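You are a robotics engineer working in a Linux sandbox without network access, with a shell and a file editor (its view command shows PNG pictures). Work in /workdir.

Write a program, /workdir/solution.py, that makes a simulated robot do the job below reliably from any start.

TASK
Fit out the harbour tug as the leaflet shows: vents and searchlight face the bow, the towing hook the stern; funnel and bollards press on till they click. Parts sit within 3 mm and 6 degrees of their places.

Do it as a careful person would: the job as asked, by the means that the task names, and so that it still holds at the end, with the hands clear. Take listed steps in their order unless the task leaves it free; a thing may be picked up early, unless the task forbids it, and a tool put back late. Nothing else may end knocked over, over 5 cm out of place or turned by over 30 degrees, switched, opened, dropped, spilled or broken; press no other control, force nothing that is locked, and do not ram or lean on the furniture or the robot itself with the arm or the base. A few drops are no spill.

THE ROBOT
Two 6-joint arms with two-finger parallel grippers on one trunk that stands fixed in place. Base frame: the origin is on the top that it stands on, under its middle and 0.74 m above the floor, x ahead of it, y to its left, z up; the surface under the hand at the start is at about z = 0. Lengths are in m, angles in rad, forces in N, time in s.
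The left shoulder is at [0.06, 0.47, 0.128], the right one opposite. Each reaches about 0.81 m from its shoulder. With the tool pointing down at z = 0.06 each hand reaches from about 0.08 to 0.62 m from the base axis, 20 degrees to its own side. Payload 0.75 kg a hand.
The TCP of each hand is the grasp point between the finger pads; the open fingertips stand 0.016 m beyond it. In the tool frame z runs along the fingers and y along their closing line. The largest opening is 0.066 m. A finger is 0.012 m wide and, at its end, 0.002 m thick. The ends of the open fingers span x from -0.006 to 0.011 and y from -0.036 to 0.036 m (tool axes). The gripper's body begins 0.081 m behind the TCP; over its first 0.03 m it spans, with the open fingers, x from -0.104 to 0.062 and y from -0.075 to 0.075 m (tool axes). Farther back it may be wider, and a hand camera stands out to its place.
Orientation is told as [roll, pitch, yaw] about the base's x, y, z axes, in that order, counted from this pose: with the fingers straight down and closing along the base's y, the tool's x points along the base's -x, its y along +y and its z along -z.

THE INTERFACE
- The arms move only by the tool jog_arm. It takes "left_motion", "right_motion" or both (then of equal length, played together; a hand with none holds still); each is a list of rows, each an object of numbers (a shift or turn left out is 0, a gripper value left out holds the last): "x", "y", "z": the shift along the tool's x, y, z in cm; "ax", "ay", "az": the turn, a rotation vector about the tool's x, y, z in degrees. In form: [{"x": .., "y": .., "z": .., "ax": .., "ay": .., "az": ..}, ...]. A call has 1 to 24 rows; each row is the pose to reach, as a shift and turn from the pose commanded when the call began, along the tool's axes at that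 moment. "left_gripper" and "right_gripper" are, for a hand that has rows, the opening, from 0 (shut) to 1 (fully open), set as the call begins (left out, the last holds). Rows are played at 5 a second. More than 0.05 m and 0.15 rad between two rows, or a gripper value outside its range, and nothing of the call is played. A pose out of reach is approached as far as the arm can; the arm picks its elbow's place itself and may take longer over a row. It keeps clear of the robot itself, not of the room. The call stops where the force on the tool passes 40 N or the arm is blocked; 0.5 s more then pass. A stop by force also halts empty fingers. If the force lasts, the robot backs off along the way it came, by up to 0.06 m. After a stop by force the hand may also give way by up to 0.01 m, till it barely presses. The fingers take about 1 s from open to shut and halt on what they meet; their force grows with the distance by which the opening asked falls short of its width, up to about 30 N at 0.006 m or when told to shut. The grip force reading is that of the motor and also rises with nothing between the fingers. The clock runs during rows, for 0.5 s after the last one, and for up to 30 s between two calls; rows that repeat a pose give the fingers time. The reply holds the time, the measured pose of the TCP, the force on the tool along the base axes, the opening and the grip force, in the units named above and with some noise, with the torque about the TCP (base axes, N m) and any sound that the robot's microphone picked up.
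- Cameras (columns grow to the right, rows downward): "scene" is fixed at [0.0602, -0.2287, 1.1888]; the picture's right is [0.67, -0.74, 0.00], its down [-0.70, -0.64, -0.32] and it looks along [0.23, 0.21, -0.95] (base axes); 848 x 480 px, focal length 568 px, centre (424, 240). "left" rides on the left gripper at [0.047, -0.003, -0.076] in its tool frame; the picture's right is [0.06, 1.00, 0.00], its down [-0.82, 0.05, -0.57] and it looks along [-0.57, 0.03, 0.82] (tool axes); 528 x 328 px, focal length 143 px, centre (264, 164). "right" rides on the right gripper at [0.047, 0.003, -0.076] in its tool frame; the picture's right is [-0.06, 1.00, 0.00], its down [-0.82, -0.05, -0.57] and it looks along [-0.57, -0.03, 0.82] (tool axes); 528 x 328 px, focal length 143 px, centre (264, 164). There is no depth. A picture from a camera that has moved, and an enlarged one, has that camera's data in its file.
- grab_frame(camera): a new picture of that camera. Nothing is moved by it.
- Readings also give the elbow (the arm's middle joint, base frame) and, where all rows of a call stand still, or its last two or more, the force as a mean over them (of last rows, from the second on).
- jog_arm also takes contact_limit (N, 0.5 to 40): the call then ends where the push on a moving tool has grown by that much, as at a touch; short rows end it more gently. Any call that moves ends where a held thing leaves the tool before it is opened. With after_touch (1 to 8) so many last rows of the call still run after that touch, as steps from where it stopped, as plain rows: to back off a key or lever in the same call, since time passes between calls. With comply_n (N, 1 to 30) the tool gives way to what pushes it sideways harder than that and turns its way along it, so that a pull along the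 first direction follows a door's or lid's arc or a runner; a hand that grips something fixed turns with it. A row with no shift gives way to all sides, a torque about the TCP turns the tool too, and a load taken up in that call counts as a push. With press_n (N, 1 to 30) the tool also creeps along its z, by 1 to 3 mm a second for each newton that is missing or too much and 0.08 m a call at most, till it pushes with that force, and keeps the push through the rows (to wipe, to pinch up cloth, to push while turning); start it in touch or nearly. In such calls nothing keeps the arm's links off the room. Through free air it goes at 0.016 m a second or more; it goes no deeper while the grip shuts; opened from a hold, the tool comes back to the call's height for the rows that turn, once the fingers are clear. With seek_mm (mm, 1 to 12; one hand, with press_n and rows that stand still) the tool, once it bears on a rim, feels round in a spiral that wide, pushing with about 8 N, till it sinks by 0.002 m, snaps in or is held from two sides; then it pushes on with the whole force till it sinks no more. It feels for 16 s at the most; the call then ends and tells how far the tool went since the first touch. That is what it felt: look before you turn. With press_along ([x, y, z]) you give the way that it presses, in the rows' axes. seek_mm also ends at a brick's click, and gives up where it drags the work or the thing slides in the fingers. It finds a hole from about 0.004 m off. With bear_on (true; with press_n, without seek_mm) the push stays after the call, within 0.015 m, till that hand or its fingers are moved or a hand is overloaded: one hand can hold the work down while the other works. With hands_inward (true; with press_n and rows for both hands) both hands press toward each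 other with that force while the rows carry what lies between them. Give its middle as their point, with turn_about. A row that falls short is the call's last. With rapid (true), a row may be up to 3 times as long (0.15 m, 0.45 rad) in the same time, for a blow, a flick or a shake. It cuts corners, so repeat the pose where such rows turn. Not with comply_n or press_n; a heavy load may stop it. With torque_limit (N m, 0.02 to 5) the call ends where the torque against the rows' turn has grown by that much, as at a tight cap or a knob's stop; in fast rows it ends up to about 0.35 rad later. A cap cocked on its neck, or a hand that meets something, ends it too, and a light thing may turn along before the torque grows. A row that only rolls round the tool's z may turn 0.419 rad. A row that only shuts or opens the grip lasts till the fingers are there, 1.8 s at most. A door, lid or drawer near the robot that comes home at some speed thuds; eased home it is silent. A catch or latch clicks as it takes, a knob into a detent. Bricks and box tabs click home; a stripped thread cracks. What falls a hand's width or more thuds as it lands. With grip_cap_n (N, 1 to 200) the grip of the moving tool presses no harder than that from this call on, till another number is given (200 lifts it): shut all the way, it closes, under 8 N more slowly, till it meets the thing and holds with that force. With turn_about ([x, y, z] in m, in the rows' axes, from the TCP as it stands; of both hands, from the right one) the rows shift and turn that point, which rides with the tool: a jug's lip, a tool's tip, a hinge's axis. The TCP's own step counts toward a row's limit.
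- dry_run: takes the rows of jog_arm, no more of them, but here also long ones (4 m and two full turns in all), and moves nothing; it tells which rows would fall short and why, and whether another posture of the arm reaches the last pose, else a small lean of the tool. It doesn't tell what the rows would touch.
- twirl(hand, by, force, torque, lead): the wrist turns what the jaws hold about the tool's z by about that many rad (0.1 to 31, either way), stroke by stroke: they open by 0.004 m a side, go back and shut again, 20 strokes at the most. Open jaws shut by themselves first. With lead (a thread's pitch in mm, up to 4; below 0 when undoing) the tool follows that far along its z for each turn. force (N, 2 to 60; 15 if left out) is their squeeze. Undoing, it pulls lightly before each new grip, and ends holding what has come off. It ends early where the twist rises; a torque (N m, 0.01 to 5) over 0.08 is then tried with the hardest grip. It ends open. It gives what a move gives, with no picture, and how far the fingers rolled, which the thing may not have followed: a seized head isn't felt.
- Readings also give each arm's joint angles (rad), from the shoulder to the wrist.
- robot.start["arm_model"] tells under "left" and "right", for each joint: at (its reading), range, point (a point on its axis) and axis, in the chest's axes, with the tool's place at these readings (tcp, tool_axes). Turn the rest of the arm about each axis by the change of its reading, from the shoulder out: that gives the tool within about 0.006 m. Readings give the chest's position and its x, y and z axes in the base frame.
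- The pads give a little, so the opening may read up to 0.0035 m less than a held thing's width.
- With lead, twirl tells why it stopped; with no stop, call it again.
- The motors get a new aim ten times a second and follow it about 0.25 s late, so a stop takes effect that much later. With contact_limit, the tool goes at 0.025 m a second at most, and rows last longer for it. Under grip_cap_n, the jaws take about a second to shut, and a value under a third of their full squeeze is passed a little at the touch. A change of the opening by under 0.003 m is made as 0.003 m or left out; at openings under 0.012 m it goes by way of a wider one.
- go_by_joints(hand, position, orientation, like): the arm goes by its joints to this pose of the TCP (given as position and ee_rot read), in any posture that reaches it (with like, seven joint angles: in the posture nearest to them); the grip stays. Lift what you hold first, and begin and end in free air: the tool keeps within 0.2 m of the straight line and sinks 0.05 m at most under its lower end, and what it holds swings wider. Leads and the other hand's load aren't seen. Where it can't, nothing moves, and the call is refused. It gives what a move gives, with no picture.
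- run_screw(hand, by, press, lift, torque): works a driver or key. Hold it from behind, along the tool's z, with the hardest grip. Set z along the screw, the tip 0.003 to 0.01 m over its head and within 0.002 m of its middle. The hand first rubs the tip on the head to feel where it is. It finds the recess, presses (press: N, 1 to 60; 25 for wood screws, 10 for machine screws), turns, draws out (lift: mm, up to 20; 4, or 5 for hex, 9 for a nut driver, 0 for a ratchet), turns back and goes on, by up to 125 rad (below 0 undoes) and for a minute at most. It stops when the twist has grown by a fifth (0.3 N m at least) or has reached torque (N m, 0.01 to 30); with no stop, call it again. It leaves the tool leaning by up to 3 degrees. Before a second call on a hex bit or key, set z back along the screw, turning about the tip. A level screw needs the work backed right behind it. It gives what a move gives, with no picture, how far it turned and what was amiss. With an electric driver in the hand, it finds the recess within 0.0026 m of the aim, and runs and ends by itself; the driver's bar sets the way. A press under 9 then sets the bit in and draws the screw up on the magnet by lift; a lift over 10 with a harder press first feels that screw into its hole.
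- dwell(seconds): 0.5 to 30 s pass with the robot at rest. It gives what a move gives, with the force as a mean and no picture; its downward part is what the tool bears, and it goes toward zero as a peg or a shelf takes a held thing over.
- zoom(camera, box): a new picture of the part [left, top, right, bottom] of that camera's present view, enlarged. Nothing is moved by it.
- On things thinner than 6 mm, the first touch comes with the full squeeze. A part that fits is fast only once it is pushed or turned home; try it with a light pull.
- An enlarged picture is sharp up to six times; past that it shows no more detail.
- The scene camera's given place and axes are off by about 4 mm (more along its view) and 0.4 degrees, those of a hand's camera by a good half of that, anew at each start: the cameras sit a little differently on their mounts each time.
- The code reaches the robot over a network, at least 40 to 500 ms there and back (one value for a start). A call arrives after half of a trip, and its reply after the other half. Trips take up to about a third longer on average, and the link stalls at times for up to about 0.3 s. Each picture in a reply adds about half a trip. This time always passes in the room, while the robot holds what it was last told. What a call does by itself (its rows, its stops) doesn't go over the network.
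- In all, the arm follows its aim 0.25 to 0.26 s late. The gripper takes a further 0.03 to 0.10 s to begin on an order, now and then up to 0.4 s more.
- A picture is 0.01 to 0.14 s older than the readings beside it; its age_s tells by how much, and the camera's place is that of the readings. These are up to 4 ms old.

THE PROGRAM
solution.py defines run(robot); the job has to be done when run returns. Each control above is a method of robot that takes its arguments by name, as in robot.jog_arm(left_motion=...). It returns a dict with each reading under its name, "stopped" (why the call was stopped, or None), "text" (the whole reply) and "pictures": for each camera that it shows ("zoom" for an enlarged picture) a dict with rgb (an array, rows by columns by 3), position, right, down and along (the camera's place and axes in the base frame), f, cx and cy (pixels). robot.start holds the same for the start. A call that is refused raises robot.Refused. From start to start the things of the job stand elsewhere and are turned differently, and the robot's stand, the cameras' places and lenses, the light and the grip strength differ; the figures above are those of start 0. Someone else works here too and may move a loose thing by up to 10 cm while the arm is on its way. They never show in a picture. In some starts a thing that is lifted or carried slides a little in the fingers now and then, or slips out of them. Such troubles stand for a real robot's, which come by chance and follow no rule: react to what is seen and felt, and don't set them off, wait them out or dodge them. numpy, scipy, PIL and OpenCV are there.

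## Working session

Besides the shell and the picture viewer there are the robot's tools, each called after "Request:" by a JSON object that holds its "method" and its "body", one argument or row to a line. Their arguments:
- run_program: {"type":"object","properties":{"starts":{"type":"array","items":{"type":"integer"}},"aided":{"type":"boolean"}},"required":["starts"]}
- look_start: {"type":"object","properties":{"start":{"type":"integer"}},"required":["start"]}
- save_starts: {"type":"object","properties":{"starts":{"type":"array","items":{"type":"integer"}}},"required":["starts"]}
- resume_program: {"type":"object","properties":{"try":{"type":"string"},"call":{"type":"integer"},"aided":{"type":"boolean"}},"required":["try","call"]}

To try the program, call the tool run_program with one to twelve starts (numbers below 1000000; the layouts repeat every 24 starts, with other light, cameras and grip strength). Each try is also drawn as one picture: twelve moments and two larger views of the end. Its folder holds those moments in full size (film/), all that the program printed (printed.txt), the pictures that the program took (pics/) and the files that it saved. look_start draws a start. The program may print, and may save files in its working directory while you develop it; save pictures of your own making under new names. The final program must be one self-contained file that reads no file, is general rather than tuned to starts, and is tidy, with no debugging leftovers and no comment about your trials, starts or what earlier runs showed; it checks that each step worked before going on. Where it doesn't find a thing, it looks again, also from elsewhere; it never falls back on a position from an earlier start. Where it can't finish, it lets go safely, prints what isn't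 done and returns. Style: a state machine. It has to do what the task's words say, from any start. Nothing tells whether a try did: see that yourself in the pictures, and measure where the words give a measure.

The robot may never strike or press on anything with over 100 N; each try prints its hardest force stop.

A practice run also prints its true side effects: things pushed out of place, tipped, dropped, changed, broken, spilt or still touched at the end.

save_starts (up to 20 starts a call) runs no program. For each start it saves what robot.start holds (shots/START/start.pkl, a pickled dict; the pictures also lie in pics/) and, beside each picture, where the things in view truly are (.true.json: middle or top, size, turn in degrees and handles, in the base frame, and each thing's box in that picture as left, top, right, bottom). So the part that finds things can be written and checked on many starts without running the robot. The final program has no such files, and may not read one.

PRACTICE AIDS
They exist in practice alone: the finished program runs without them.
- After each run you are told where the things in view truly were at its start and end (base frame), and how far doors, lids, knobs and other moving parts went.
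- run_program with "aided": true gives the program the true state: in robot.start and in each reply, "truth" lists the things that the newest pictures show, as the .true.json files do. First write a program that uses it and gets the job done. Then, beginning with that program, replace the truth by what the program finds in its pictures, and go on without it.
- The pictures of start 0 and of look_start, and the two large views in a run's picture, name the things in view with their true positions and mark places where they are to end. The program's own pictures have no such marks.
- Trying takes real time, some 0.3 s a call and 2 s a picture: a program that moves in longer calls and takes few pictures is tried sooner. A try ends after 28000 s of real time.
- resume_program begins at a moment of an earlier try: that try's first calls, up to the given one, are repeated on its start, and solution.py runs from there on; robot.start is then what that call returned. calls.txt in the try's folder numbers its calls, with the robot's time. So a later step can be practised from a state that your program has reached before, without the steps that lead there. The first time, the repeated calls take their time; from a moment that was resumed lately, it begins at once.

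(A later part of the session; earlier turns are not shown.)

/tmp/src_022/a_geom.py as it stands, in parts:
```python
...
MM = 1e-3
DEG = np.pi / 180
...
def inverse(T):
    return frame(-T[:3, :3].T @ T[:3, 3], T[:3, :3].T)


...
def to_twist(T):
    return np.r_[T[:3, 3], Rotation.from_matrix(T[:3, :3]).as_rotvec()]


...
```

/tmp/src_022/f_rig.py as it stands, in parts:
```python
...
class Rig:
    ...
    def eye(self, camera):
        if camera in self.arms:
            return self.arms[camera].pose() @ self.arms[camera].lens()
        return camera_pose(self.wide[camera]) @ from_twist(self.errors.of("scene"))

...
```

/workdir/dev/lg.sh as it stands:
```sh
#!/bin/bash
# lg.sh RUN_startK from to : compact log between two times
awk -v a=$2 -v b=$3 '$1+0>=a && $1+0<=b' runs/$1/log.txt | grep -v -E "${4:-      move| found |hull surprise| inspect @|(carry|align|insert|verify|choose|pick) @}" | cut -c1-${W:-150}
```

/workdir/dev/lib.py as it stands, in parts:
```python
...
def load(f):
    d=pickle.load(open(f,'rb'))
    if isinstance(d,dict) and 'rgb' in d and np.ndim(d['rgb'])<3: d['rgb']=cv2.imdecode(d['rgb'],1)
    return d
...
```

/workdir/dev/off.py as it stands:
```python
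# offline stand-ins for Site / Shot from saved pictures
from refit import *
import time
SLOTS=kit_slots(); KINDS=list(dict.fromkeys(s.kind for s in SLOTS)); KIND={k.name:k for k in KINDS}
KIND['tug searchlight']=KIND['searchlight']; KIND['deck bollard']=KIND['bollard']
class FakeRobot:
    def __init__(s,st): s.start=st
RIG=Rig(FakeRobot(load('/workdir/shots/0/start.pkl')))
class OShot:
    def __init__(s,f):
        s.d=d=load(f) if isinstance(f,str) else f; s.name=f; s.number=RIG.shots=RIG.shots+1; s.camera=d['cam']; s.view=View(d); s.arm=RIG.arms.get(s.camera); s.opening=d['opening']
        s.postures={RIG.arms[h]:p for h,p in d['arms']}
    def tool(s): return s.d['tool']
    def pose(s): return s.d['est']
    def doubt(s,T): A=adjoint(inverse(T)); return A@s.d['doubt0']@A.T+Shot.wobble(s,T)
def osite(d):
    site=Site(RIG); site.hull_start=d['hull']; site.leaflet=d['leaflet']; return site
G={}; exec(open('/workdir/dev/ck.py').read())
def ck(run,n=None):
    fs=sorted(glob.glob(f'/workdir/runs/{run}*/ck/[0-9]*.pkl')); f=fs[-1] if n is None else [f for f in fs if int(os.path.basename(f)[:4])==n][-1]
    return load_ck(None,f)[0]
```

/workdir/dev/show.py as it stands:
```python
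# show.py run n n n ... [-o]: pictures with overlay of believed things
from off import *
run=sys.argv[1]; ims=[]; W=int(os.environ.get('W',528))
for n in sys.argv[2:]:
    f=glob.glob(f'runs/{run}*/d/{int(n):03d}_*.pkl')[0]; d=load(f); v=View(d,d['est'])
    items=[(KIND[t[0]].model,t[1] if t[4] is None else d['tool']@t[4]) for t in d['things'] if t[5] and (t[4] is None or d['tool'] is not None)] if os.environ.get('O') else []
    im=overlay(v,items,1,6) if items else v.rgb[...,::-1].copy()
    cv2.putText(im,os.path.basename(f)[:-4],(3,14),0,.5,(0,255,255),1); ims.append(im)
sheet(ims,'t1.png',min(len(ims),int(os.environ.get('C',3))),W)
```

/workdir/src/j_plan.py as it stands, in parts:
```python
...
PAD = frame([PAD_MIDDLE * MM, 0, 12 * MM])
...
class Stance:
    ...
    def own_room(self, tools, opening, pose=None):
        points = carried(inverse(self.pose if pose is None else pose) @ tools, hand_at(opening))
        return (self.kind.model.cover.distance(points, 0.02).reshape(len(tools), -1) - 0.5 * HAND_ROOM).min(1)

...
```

View /workdir/t1.png

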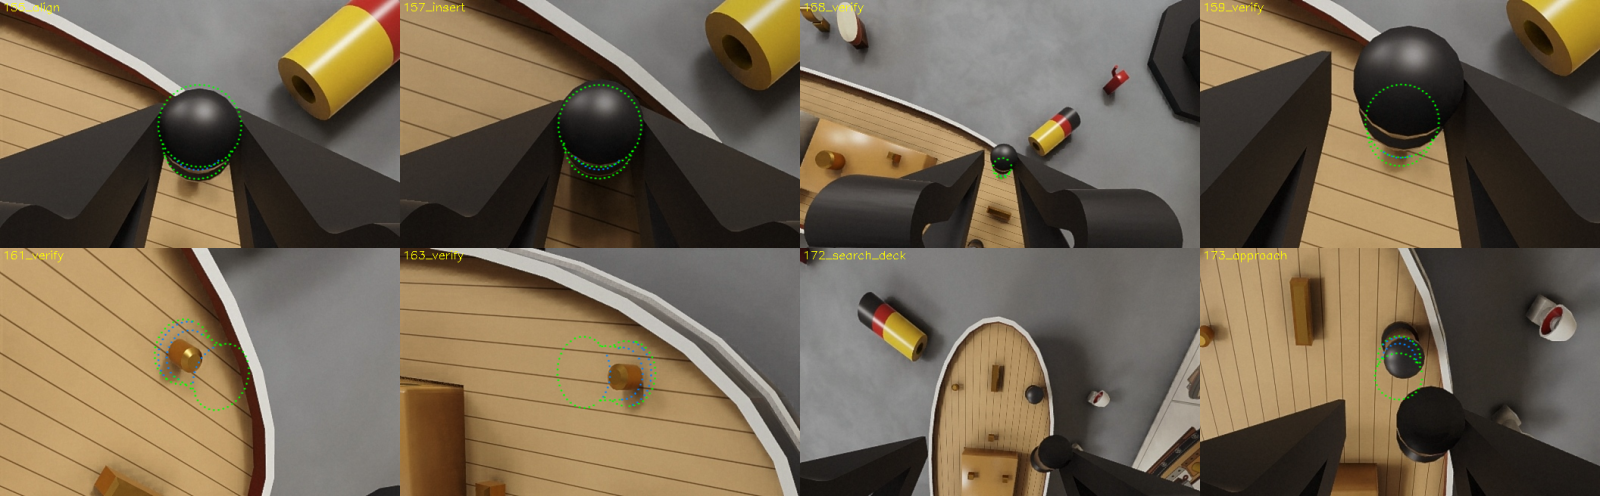

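```bash
cd /workdir; cat > dev/m5.py <<'EOF'
from off import *
np.set_printoptions(precision=1,suppress=True,linewidth=220)
R=[]
for f in sorted(glob.glob(f'runs/{sys.argv[1]}*/moves.pkl')):
    M=pickle.load(open(f,'rb'))
    for a,b in zip(M,M[1:]):
        if a['load'] and not b['load'] and a['side']==b['side']:
            ch=RIG.arms[a['side']].motors; d=to_twist(inverse(ch.pose(a['q']))@ch.pose(b['q0']))
            R.append((abs(d[1])*1e3,f.split('/')[1],b['t'],d[:3]*1e3,d[3:]/DEG))
R.sort(key=lambda r:-r[0]); print(len(R))
for r in R[:8]: print(*r[1:])
EOF
python3 dev/m5.py 024; grep -h "heard" runs/024*/log.txt | awk '{$1="";print}' | sort | uniq -c
```

```text
261
024_start6 570.0 [-0.5  5.5  0.2] [-0.9  0.5 -0.1]
024_start10 714.7 [1.4 2.7 0.8] [-0.5 -0.1  0.1]
024_start2 506.1 [ 0.  -1.8 -0. ] [ 0.4 -0.   0.2]
024_start4 359.7 [ 0.5 -1.3 -0. ] [0.  0.1 0.1]
024_start6 773.4 [ 0.7  1.2 -0.6] [-0.3  0.3  0. ]
024_start11 152.1 [ 0.9 -1.1 -0.3] [0.3 0.3 0. ]
024_start5 896.9 [ 1.9  1.  -0.6] [-0.2 -0.  -0.4]
024_start1 594.6 [ 0.7 -1.  -0.3] [-0.  -0.  -0.2]
      2  TEXT heard: pop
     55  TEXT heard: snap
      1  TEXT heard: thud
```

```bash
cd /workdir; grep -H "heard: pop" runs/0*/log.txt; W=140 dev/lg.sh 024_start6 560 574 " found "; W=140 dev/lg.sh 024_start10 707 718 " found "
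```

```text
runs/024_start10/log.txt: 710.4    TEXT heard: pop
runs/024_start2/log.txt: 506.1    TEXT heard: pop
 560.1 align @343
 560.1    #131 grip sup0.80 n141 tint0.67 sh0.93 s43 [ 0.3 -0.2  0.3  1.1  0.6  1. ] w 13.3
 560.1    #132 hull surprise [-0.1 -0.1 -0.  -0.1  0.  -0. ] rest [-0.  -0.1 -0.  -0.   0.  -0. ]
 560.1 insert @345
 562.4       move [ 0.2  0.3  0.6 -0.1 -0.1  0.1]  
 563.6       move [ 0.3  0.1 -1.6  0.1  0.2  0. ] push 2 [2.5, -2.5, 6.3]
 563.6    bear 2.5 left -1.6 at [0.3 0.2 0.9 0.1 0.2 0. ]
 565.0    TEXT heard: snap
 565.0       move [-0.5  0.2 -1.1 -0.   0.1 -0. ] push 11 [-1.9, 3.4, 24.1]
 565.0    bear 11.0 left -1.1 at [-0.2  0.3 -1.   0.1  0.3 -0. ]
 565.0    #133 grip sup0.73 n116 tint0.64 sh0.94 s31 [ 0.6  0.  -0.9  0.  -0.3  0.1] w 13.3
 565.0    TRY bollard True 1 [-0.2  0.3  0.   0.  -0.  -0.1] rise 0.1 lean 37
 566.8       move [-0.1 -0.1  0.   0.   0.   0. ] push -0 [-2.4, 0.6, -2.7]
 570.0       move [ 0.1  0.5 -0.1  0.1 -0.1 -0.1]  
 570.0 verify @352
 570.0    #134 hull surprise [-0.3  0.4  0.1  0.1  0.   0. ] rest [-0.2  0.2  0.1  0.   0.   0. ]
 570.0    #135 seated True bollard sup0.70 n182 tint0.50 sh1.00 s42 [-0.2 -0.1  0.3 -0.1  0.1 -0.3]
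 570.0 choose @354
 570.0 plan_move @354
 570.0 approach @354 bollard left w12 [0d o14 c0.1 sk0|0d o14 c0.0] stage [381. 275.   7.]
 708.8    TEXT heard: snap
 708.8       move [ 0.3 -0.8  0.4  0.3  0.4 -0.2] push 18 [0.9, -7.0, 23.7]
 708.8    bear 18 left 0.4 at [ 0.3 -0.7  0.1  0.4  0.6 -0.4]
 710.4    TEXT heard: pop
 710.4       move [-0.5  0.1  0.5 -0.2 -0.1  0.2] push -0 [-0.5, -0.4, -3.7]
 710.4    click True bollard insert
 711.4       move [ 0.  -0.   0.   0.  -0.   0.1] push -0 [-0.2, -1.9, -3.1]
 714.7       move [-0.3  0.2  2.5  0.1  0.  -0. ]  
 714.7 verify @425
 714.7    #155 hull surprise [ 0.3  0.1 -0.2 -0.  -0.   0.1] rest [ 0.2  0.  -0.1 -0.  -0.   0.1]
 714.7    #156 seated True bollard sup0.88 n150 tint0.69 sh1.00 s62 [-0.1  0.1  0.2 -0.  -0.  -0.1]
 714.7 choose @427
 714.7 plan_move @427
 714.7 approach @427 anchor winch right w28 [0d o14 c0.0 sk0|0d o14 c0.0] seat [  28. -118.   15.]
```

```bash
cd /workdir; cat dev/ck.py; ls runs/024_start11/ck | tail -50 | head -8; cat > dev/t.py <<'EOF'
from off import *
job=ck('024_start11'); m=job.move; arm=job.arm; th=job.thing
print(m.target.own_room(np.eye(4)[None],m.width+3.2*MM,th.grip), m.target.own_room(np.eye(4)[None],m.width+3.2*MM,m.take.grip), to_twist(inverse(PAD)@th.grip@inverse(m.take.grip)@PAD))
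EOF
python3 dev/t.py
```

```text
import pickle,os,types,shutil
def save_ck(job,state,f):
    kinds={id(s.kind):('kind',s.kind.name) for s in job.site.slots}; kinds.update({id(s.kind.model):('model',s.kind.name) for s in job.site.slots})
    kinds[id(job.rig.robot)]=('robot',''); kinds[id(job.site.standing)]=('standing','')
    class P(pickle.Pickler):
        def persistent_id(s,o):
            if isinstance(o,(type,types.FunctionType)) and globals().get(o.__name__) is o: return ('global',o.__name__)
            return kinds.get(id(o))
    os.makedirs(os.path.dirname(f),exist_ok=True); job.rig.reading.pop('pictures',None)
    P(open(f,'wb')).dump((job,state,G.get('calls',0)))
def load_ck(robot,f):
    start=pickle.load(open(os.path.dirname(f)+'/start.pkl','rb')); fake=types.SimpleNamespace(start=start); fresh=Job(fake)
    if robot is not None: os.makedirs('ck',exist_ok=True); shutil.copy(os.path.dirname(f)+'/start.pkl','ck/start.pkl')
    K={s.kind.name:s.kind for s in fresh.site.slots}
    class U(pickle.Unpickler):
        def persistent_load(s,p):
            a,n=p; return {'global':lambda:globals()[n],'kind':lambda:K[n],'model':lambda:K[n].model,'robot':lambda:robot or fake,'standing':lambda:fresh.site.standing}[a]()
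    job,state,calls=U(open(f,'rb')).load(); th=Thing(fresh.site.slots[0].kind,np.eye(4),None)
    for o,n in [(job,fresh),(job.site,fresh.site),(job.rig,fresh.rig),*zip(job.arms,fresh.arms),*zip(job.site.slots,fresh.site.slots)]+[(t,th) for t in job.site.things]:
        for k,v in vars(n).items():
            if not hasattr(o,k): setattr(o,k,v)
    if robot is not None: job.rig.reading.update({k:v for k,v in robot.start.items() if k!='pictures'})
    return job,state,calls
0487_verify.pkl
0489_choose.pkl
0497_recover.pkl
0498_recover.pkl
0499_recover.pkl
0500_recover.pkl
0501_recover.pkl
0502_recover.pkl
[-0.0001] [0.0002] [0.001  0.     0.0009 0.     0.0044 0.    ]
```

```bash
cd /workdir; ls runs/024_start1; cat runs/024_start1/printed.txt | head; grep -h "seated True" runs/024*/log.txt | python3 -c "
import sys,re,collections,numpy as np
R=collections.defaultdict(list)
for l in sys.stdin:
    k=re.search(r'True (.*) sup',l)[1]; R[k].append([float(x) for x in re.findall(r'-?\d+\.\d*',l.split('[')[1])])
np.set_printoptions(precision=1,suppress=True)
for k,v in R.items(): v=np.array(v); print(f'{k:16s}',len(v),'mean',v.mean(0),'sd',v.std(0),'maxyaw',np.abs(v[:,5]).max())
"; cat dev/j6.py
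```

```text
calls.txt
ck
d
events.txt
film
film.png
log.txt
moves.pkl
pics
printed.txt
solution.py
The tug is fitted out.
fitted 20 time 1519.7 real 1585 cpu 114
drive motor      24 mean [-0.2  0.3  0.5 -0.1 -0.2 -0.1] sd [0.3 0.3 0.2 0.3 0.6 0.1] maxyaw 0.3
ballast weight   24 mean [-0.2  0.2 -0.4  0.3  0.4 -0. ] sd [0.3 0.4 0.8 0.6 0.5 0.3] maxyaw 0.9
battery pack     24 mean [-0.2 -0.2  0.5  0.  -0.1  0.1] sd [0.4 0.5 0.5 0.3 0.3 0.5] maxyaw 1.5
radio receiver   24 mean [-0.1 -0.1 -0.4  0.2 -0.1 -0.1] sd [0.3 0.5 0.4 0.5 0.2 0.4] maxyaw 0.8
engine casing    24 mean [-0.4  0.2  0.2 -0.1 -0.1 -0.1] sd [0.3 0.4 0.2 0.2 0.2 0.2] maxyaw 0.4
deckhouse        24 mean [-0.5 -0.4  0.2  0.2  0.   0. ] sd [0.3 0.3 0.3 0.1 0.1 0.1] maxyaw 0.3
bollard          83 mean [ 0.  -0.   0.1  0.   0.1 -0.1] sd [0.2 0.3 0.4 0.3 0.4 0.4] maxyaw 1.1
anchor winch     18 mean [-0.1 -0.4 -0.2 -0.2 -0.1  0.1] sd [0.3 0.3 0.3 0.3 0.3 0.2] maxyaw 0.5
lifeboat         17 mean [-0.2  0.3  0.2 -0.  -0.1 -0.1] sd [0.3 0.3 0.2 0.2 0.1 0.2] maxyaw 0.5
towing post      17 mean [-0.3  0.3  0.3 -0.5 -0.4 -0.1] sd [0.6 0.7 0.9 1.3 0.2 0.4] maxyaw 1.0
cowl vent        32 mean [-0.3  0.2 -0.3  0.1 -0.1 -0.1] sd [0.3 0.3 0.4 0.3 0.3 0.5] maxyaw 1.5
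funnel           16 mean [ 0.1 -0.1 -0.3 -0.1  0.1 -0.2] sd [0.5 0.4 0.3 0.1 0.2 0.8] maxyaw 1.9
wheelhouse       16 mean [-0.4 -0.1 -0.3  0.   0.   0.1] sd [0.2 0.4 0.3 0.1 0.3 0.1] maxyaw 0.3
wheelhouse roof  16 mean [-0.2  0.1 -0.1 -0.1  0.1 -0.1] sd [0.4 0.7 0.6 0.3 0.2 0.4] maxyaw 0.9
searchlight      16 mean [ 0.1 -0.2 -1.4 -0.  -0.6  0.2] sd [0.8 0.8 0.7 0.8 1.4 0.6] maxyaw 2.0
mast             16 mean [-0.1 -0.2  0.4  0.4  0.1 -0.5] sd [0.3 0.3 0.9 0.5 0.1 1.9] maxyaw 3.5
from j4 import *
if sys.argv[1]=='real':
    R=[]
    for i in range(12):
        site=first(i).site; c=Cover(HULL.placed(site.hull()))
        for t in site.things:
            P=apply(t.pose,t.model.points); loc=apply(inverse(site.hull()),t.middle())
            R.append((c.distance(P,.1).min()*1e3,min(np.linalg.norm((t.middle()-a.chain.base[:3,3])[:2]) for a in site.rig.arms.values()),loc[0]*1e3,loc[1]*1e3,t.kind.name))
    print([(round(r[0]),round(r[2]),round(r[3]),r[4][-5:]) for r in sorted(R)[:24]]); print(np.round(sorted(r[1] for r in R)[-14:],3)); print(sum(r[0]<40 for r in R)/12, [(round(r[2]),round(r[3]),r[4][-5:]) for r in sorted(R,key=lambda r:-r[1])[:14]])
    print([first(i).site.hull()[:2,3].round(3).tolist() for i in range(12)])
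else:
    rng=np.random.default_rng(int(sys.argv[1])); t0=time.time(); n=0; bad=[]; sites=[first(i).site for i in range(12)]; C=[]
    while time.time()-t0<float(sys.argv[2]):
        site=sites[rng.integers(12)]; arms=list(site.rig.arms.values()); slot=site.slots[rng.integers(20)]; k=slot.kind; room=Room(site.solids(site.things))
        T=frame([rng.uniform(.15,.55),rng.uniform(-.35,.35),0],rot_z(rng.uniform(0,6.28)))@k.usual[0]; th=Thing(k,T,None)
        d=Cover(HULL.placed(site.hull())).distance(apply(T,k.model.points),.1).min(); loc=apply(inverse(site.hull()),th.middle())
        if not .008<d<.04 or min(np.linalg.norm((th.middle()-a.chain.base[:3,3])[:2]) for a in arms)>.625: continue
        if Cover(HULL.placed(site.hull())).distance(th.middle()[None]*[1,1,0]+.07*UP,.1)[0]<.008: continue
        n+=1; c=least_cost(arms,source_of(arms,room,th)); C.append(c)
        if c>10: print(k.name,f'{c:.1f} d{d*1e3:.0f}',(loc[:2]*1e3).round(),th.middle()[:2].round(3),flush=True)
    print(n,np.percentile(np.minimum(C,99),[50,70,80,90,95]).round(1))
```

```bash
cd /workdir; cp -r src /tmp/src_024; head -20 src/a_geom.py; grep -n "def frames" -A10 src/a_geom.py; cat dev/ed.py; cat dev/mk.sh; grep -h "press " runs/024_start10/events.txt runs/024_start[0-35-9]/events.txt; cat dev/j4.py
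```

```text
import itertools

import cv2
import numpy as np
from scipy.spatial import ConvexHull, cKDTree
from scipy.spatial.transform import Rotation

# ---------------------------------------------------------------- geometry

MM = 1e-3
DEG = np.pi / 180
UP = np.array([0.0, 0.0, 1.0])


def unit(v):
    v = np.asarray(v, float)
    return v / np.maximum(np.linalg.norm(v, axis=-1, keepdims=True), 1e-12)


def rot_x(a):
46:def frames(positions, axes):
47-    T = np.zeros(np.broadcast_shapes(np.shape(positions)[:-1], np.shape(axes)[:-2]) + (4, 4))
48-    T[..., :3, :3], T[..., :3, 3], T[..., 3, 3] = axes, positions, 1
49-    return T
50-
51-
52-def frame(position=(0, 0, 0), axes=None):
53-    """A pose as a 4 x 4 matrix."""
54-    T = np.eye(4)
55-    T[:3, 3] = position
56-    if axes is not None:
def sub(path,*pairs):
    s=open('/workdir/src/'+path).read()
    for old,new in pairs:
        assert s.count(old)==1,(path,old,s.count(old))
        s=s.replace(old,new)
    open('/workdir/src/'+path,'w').write(s)
def between(path,a,b,new):
    s=open('/workdir/src/'+path).read(); assert s.count(a)==1,(path,a,s.count(a)); i=s.index(a); j=s.index(b,i+1) if b else len(s)
    open('/workdir/src/'+path,'w').write(s[:i]+new+s[j:])
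#!/bin/bash
# usage: mk.sh script.py  -> solution.py = src + script
cd /workdir; cat src/[a-y]_*.py "$@" > solution.py
567s press bollard
from plan_view import *
def acc(m,a): return f"{np.arccos(-a.tool[2,2])/DEG:.0f}d o{(a.opening-m.width)*1000:.0f} c{a.cost:.1f}{' side' if len(a.loaded)>1 else ''}"
def tell(m): 
    sk=gap(m.take.tool@m.take.grip,m.thing.pose)[1]/DEG
    return f"{m.thing.kind.name.split()[-1]} {m.arm.side[0]} w{m.width*1000:.0f} [{acc(m,m.take)}{f' skew{sk:.0f}' if sk>1 else ''}|{acc(m,m.leave)}] {'seat' if m.target.seated else 'stage'+str(m.target.pose[:2,3].round(2))}"
def simulate(site,verbose=False):
    vetted=set()
    for n in range(50):
        step=min((s.step for s in site.slots if not s.thing),default=None)
        if step is None: return True
        move=None; t=time.time(); why=''
        if step>2:
            for th in site.loose():
                if th not in vetted:
                    move=forestall(site,th)
                    if move: why='FORESTALL '+th.kind.name; break
                    vetted.add(th)
        if not move:
            best=(np.inf,None,None)
            for slot in [s for s in site.slots if s.step==step and not s.thing]:
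                for th in site.loose(slot.kind):
                    if best[0]>3+3*slot.kind.clicks:
                        m,c=plan(site,th,slot); best=min(best,(c,m,slot),key=lambda e:e[0])
            c,move,slot=best
            if c>7:
                for th in [th for th in site.loose() if site.slots_for(th.kind)[0].step==step]:
                    m=make_room(site,th)
                    if m: move=m; why='ROOM '+th.kind.name; break
        if not move: print('  STUCK',step,[(th.kind.name,th.middle().round(3)) for th in site.loose() if site.slots_for(th.kind)[0].step==step]); return False
        if verbose or why or move.take.cost>3.5 or move.leave.cost>3.5 or time.time()-t>8: print('  ',why,tell(move),f'{time.time()-t:.0f}s')
        elif not move.target.seated: print('    +',move.thing.kind.name)
        th=move.thing; th.pose=move.target.pose
        if move.target.seated: th.slot=slot; slot.thing=th
if __name__=='__main__':
    for i in map(int,sys.argv[1:]):
        site=first(i).site; t0=time.time(); print(i); simulate(site,os.environ.get('V')); print('  ',round(time.time()-t0),'s',flush=True)
```

```bash
cd /workdir; grep -h "seated.*funnel" runs/024_start[05]/log.txt | cut -c1-60; C=2 W=500 python3 dev/show.py 024_start0 $(grep -h "seated.*funnel" runs/024_start0/log.txt | grep -o "#[0-9]*" | tr -d '#' | head -2)
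```

```text
 801.0    #264 seated True funnel sup0.87 n387 tint0.80 sh1.
1089.8    #362 seated True funnel sup0.83 n285 tint0.16 sh0.
 896.9    #213 seated True funnel sup0.85 n353 tint0.69 sh0.
1134.7    #289 seated True funnel sup0.84 n369 tint0.52 sh0.
```

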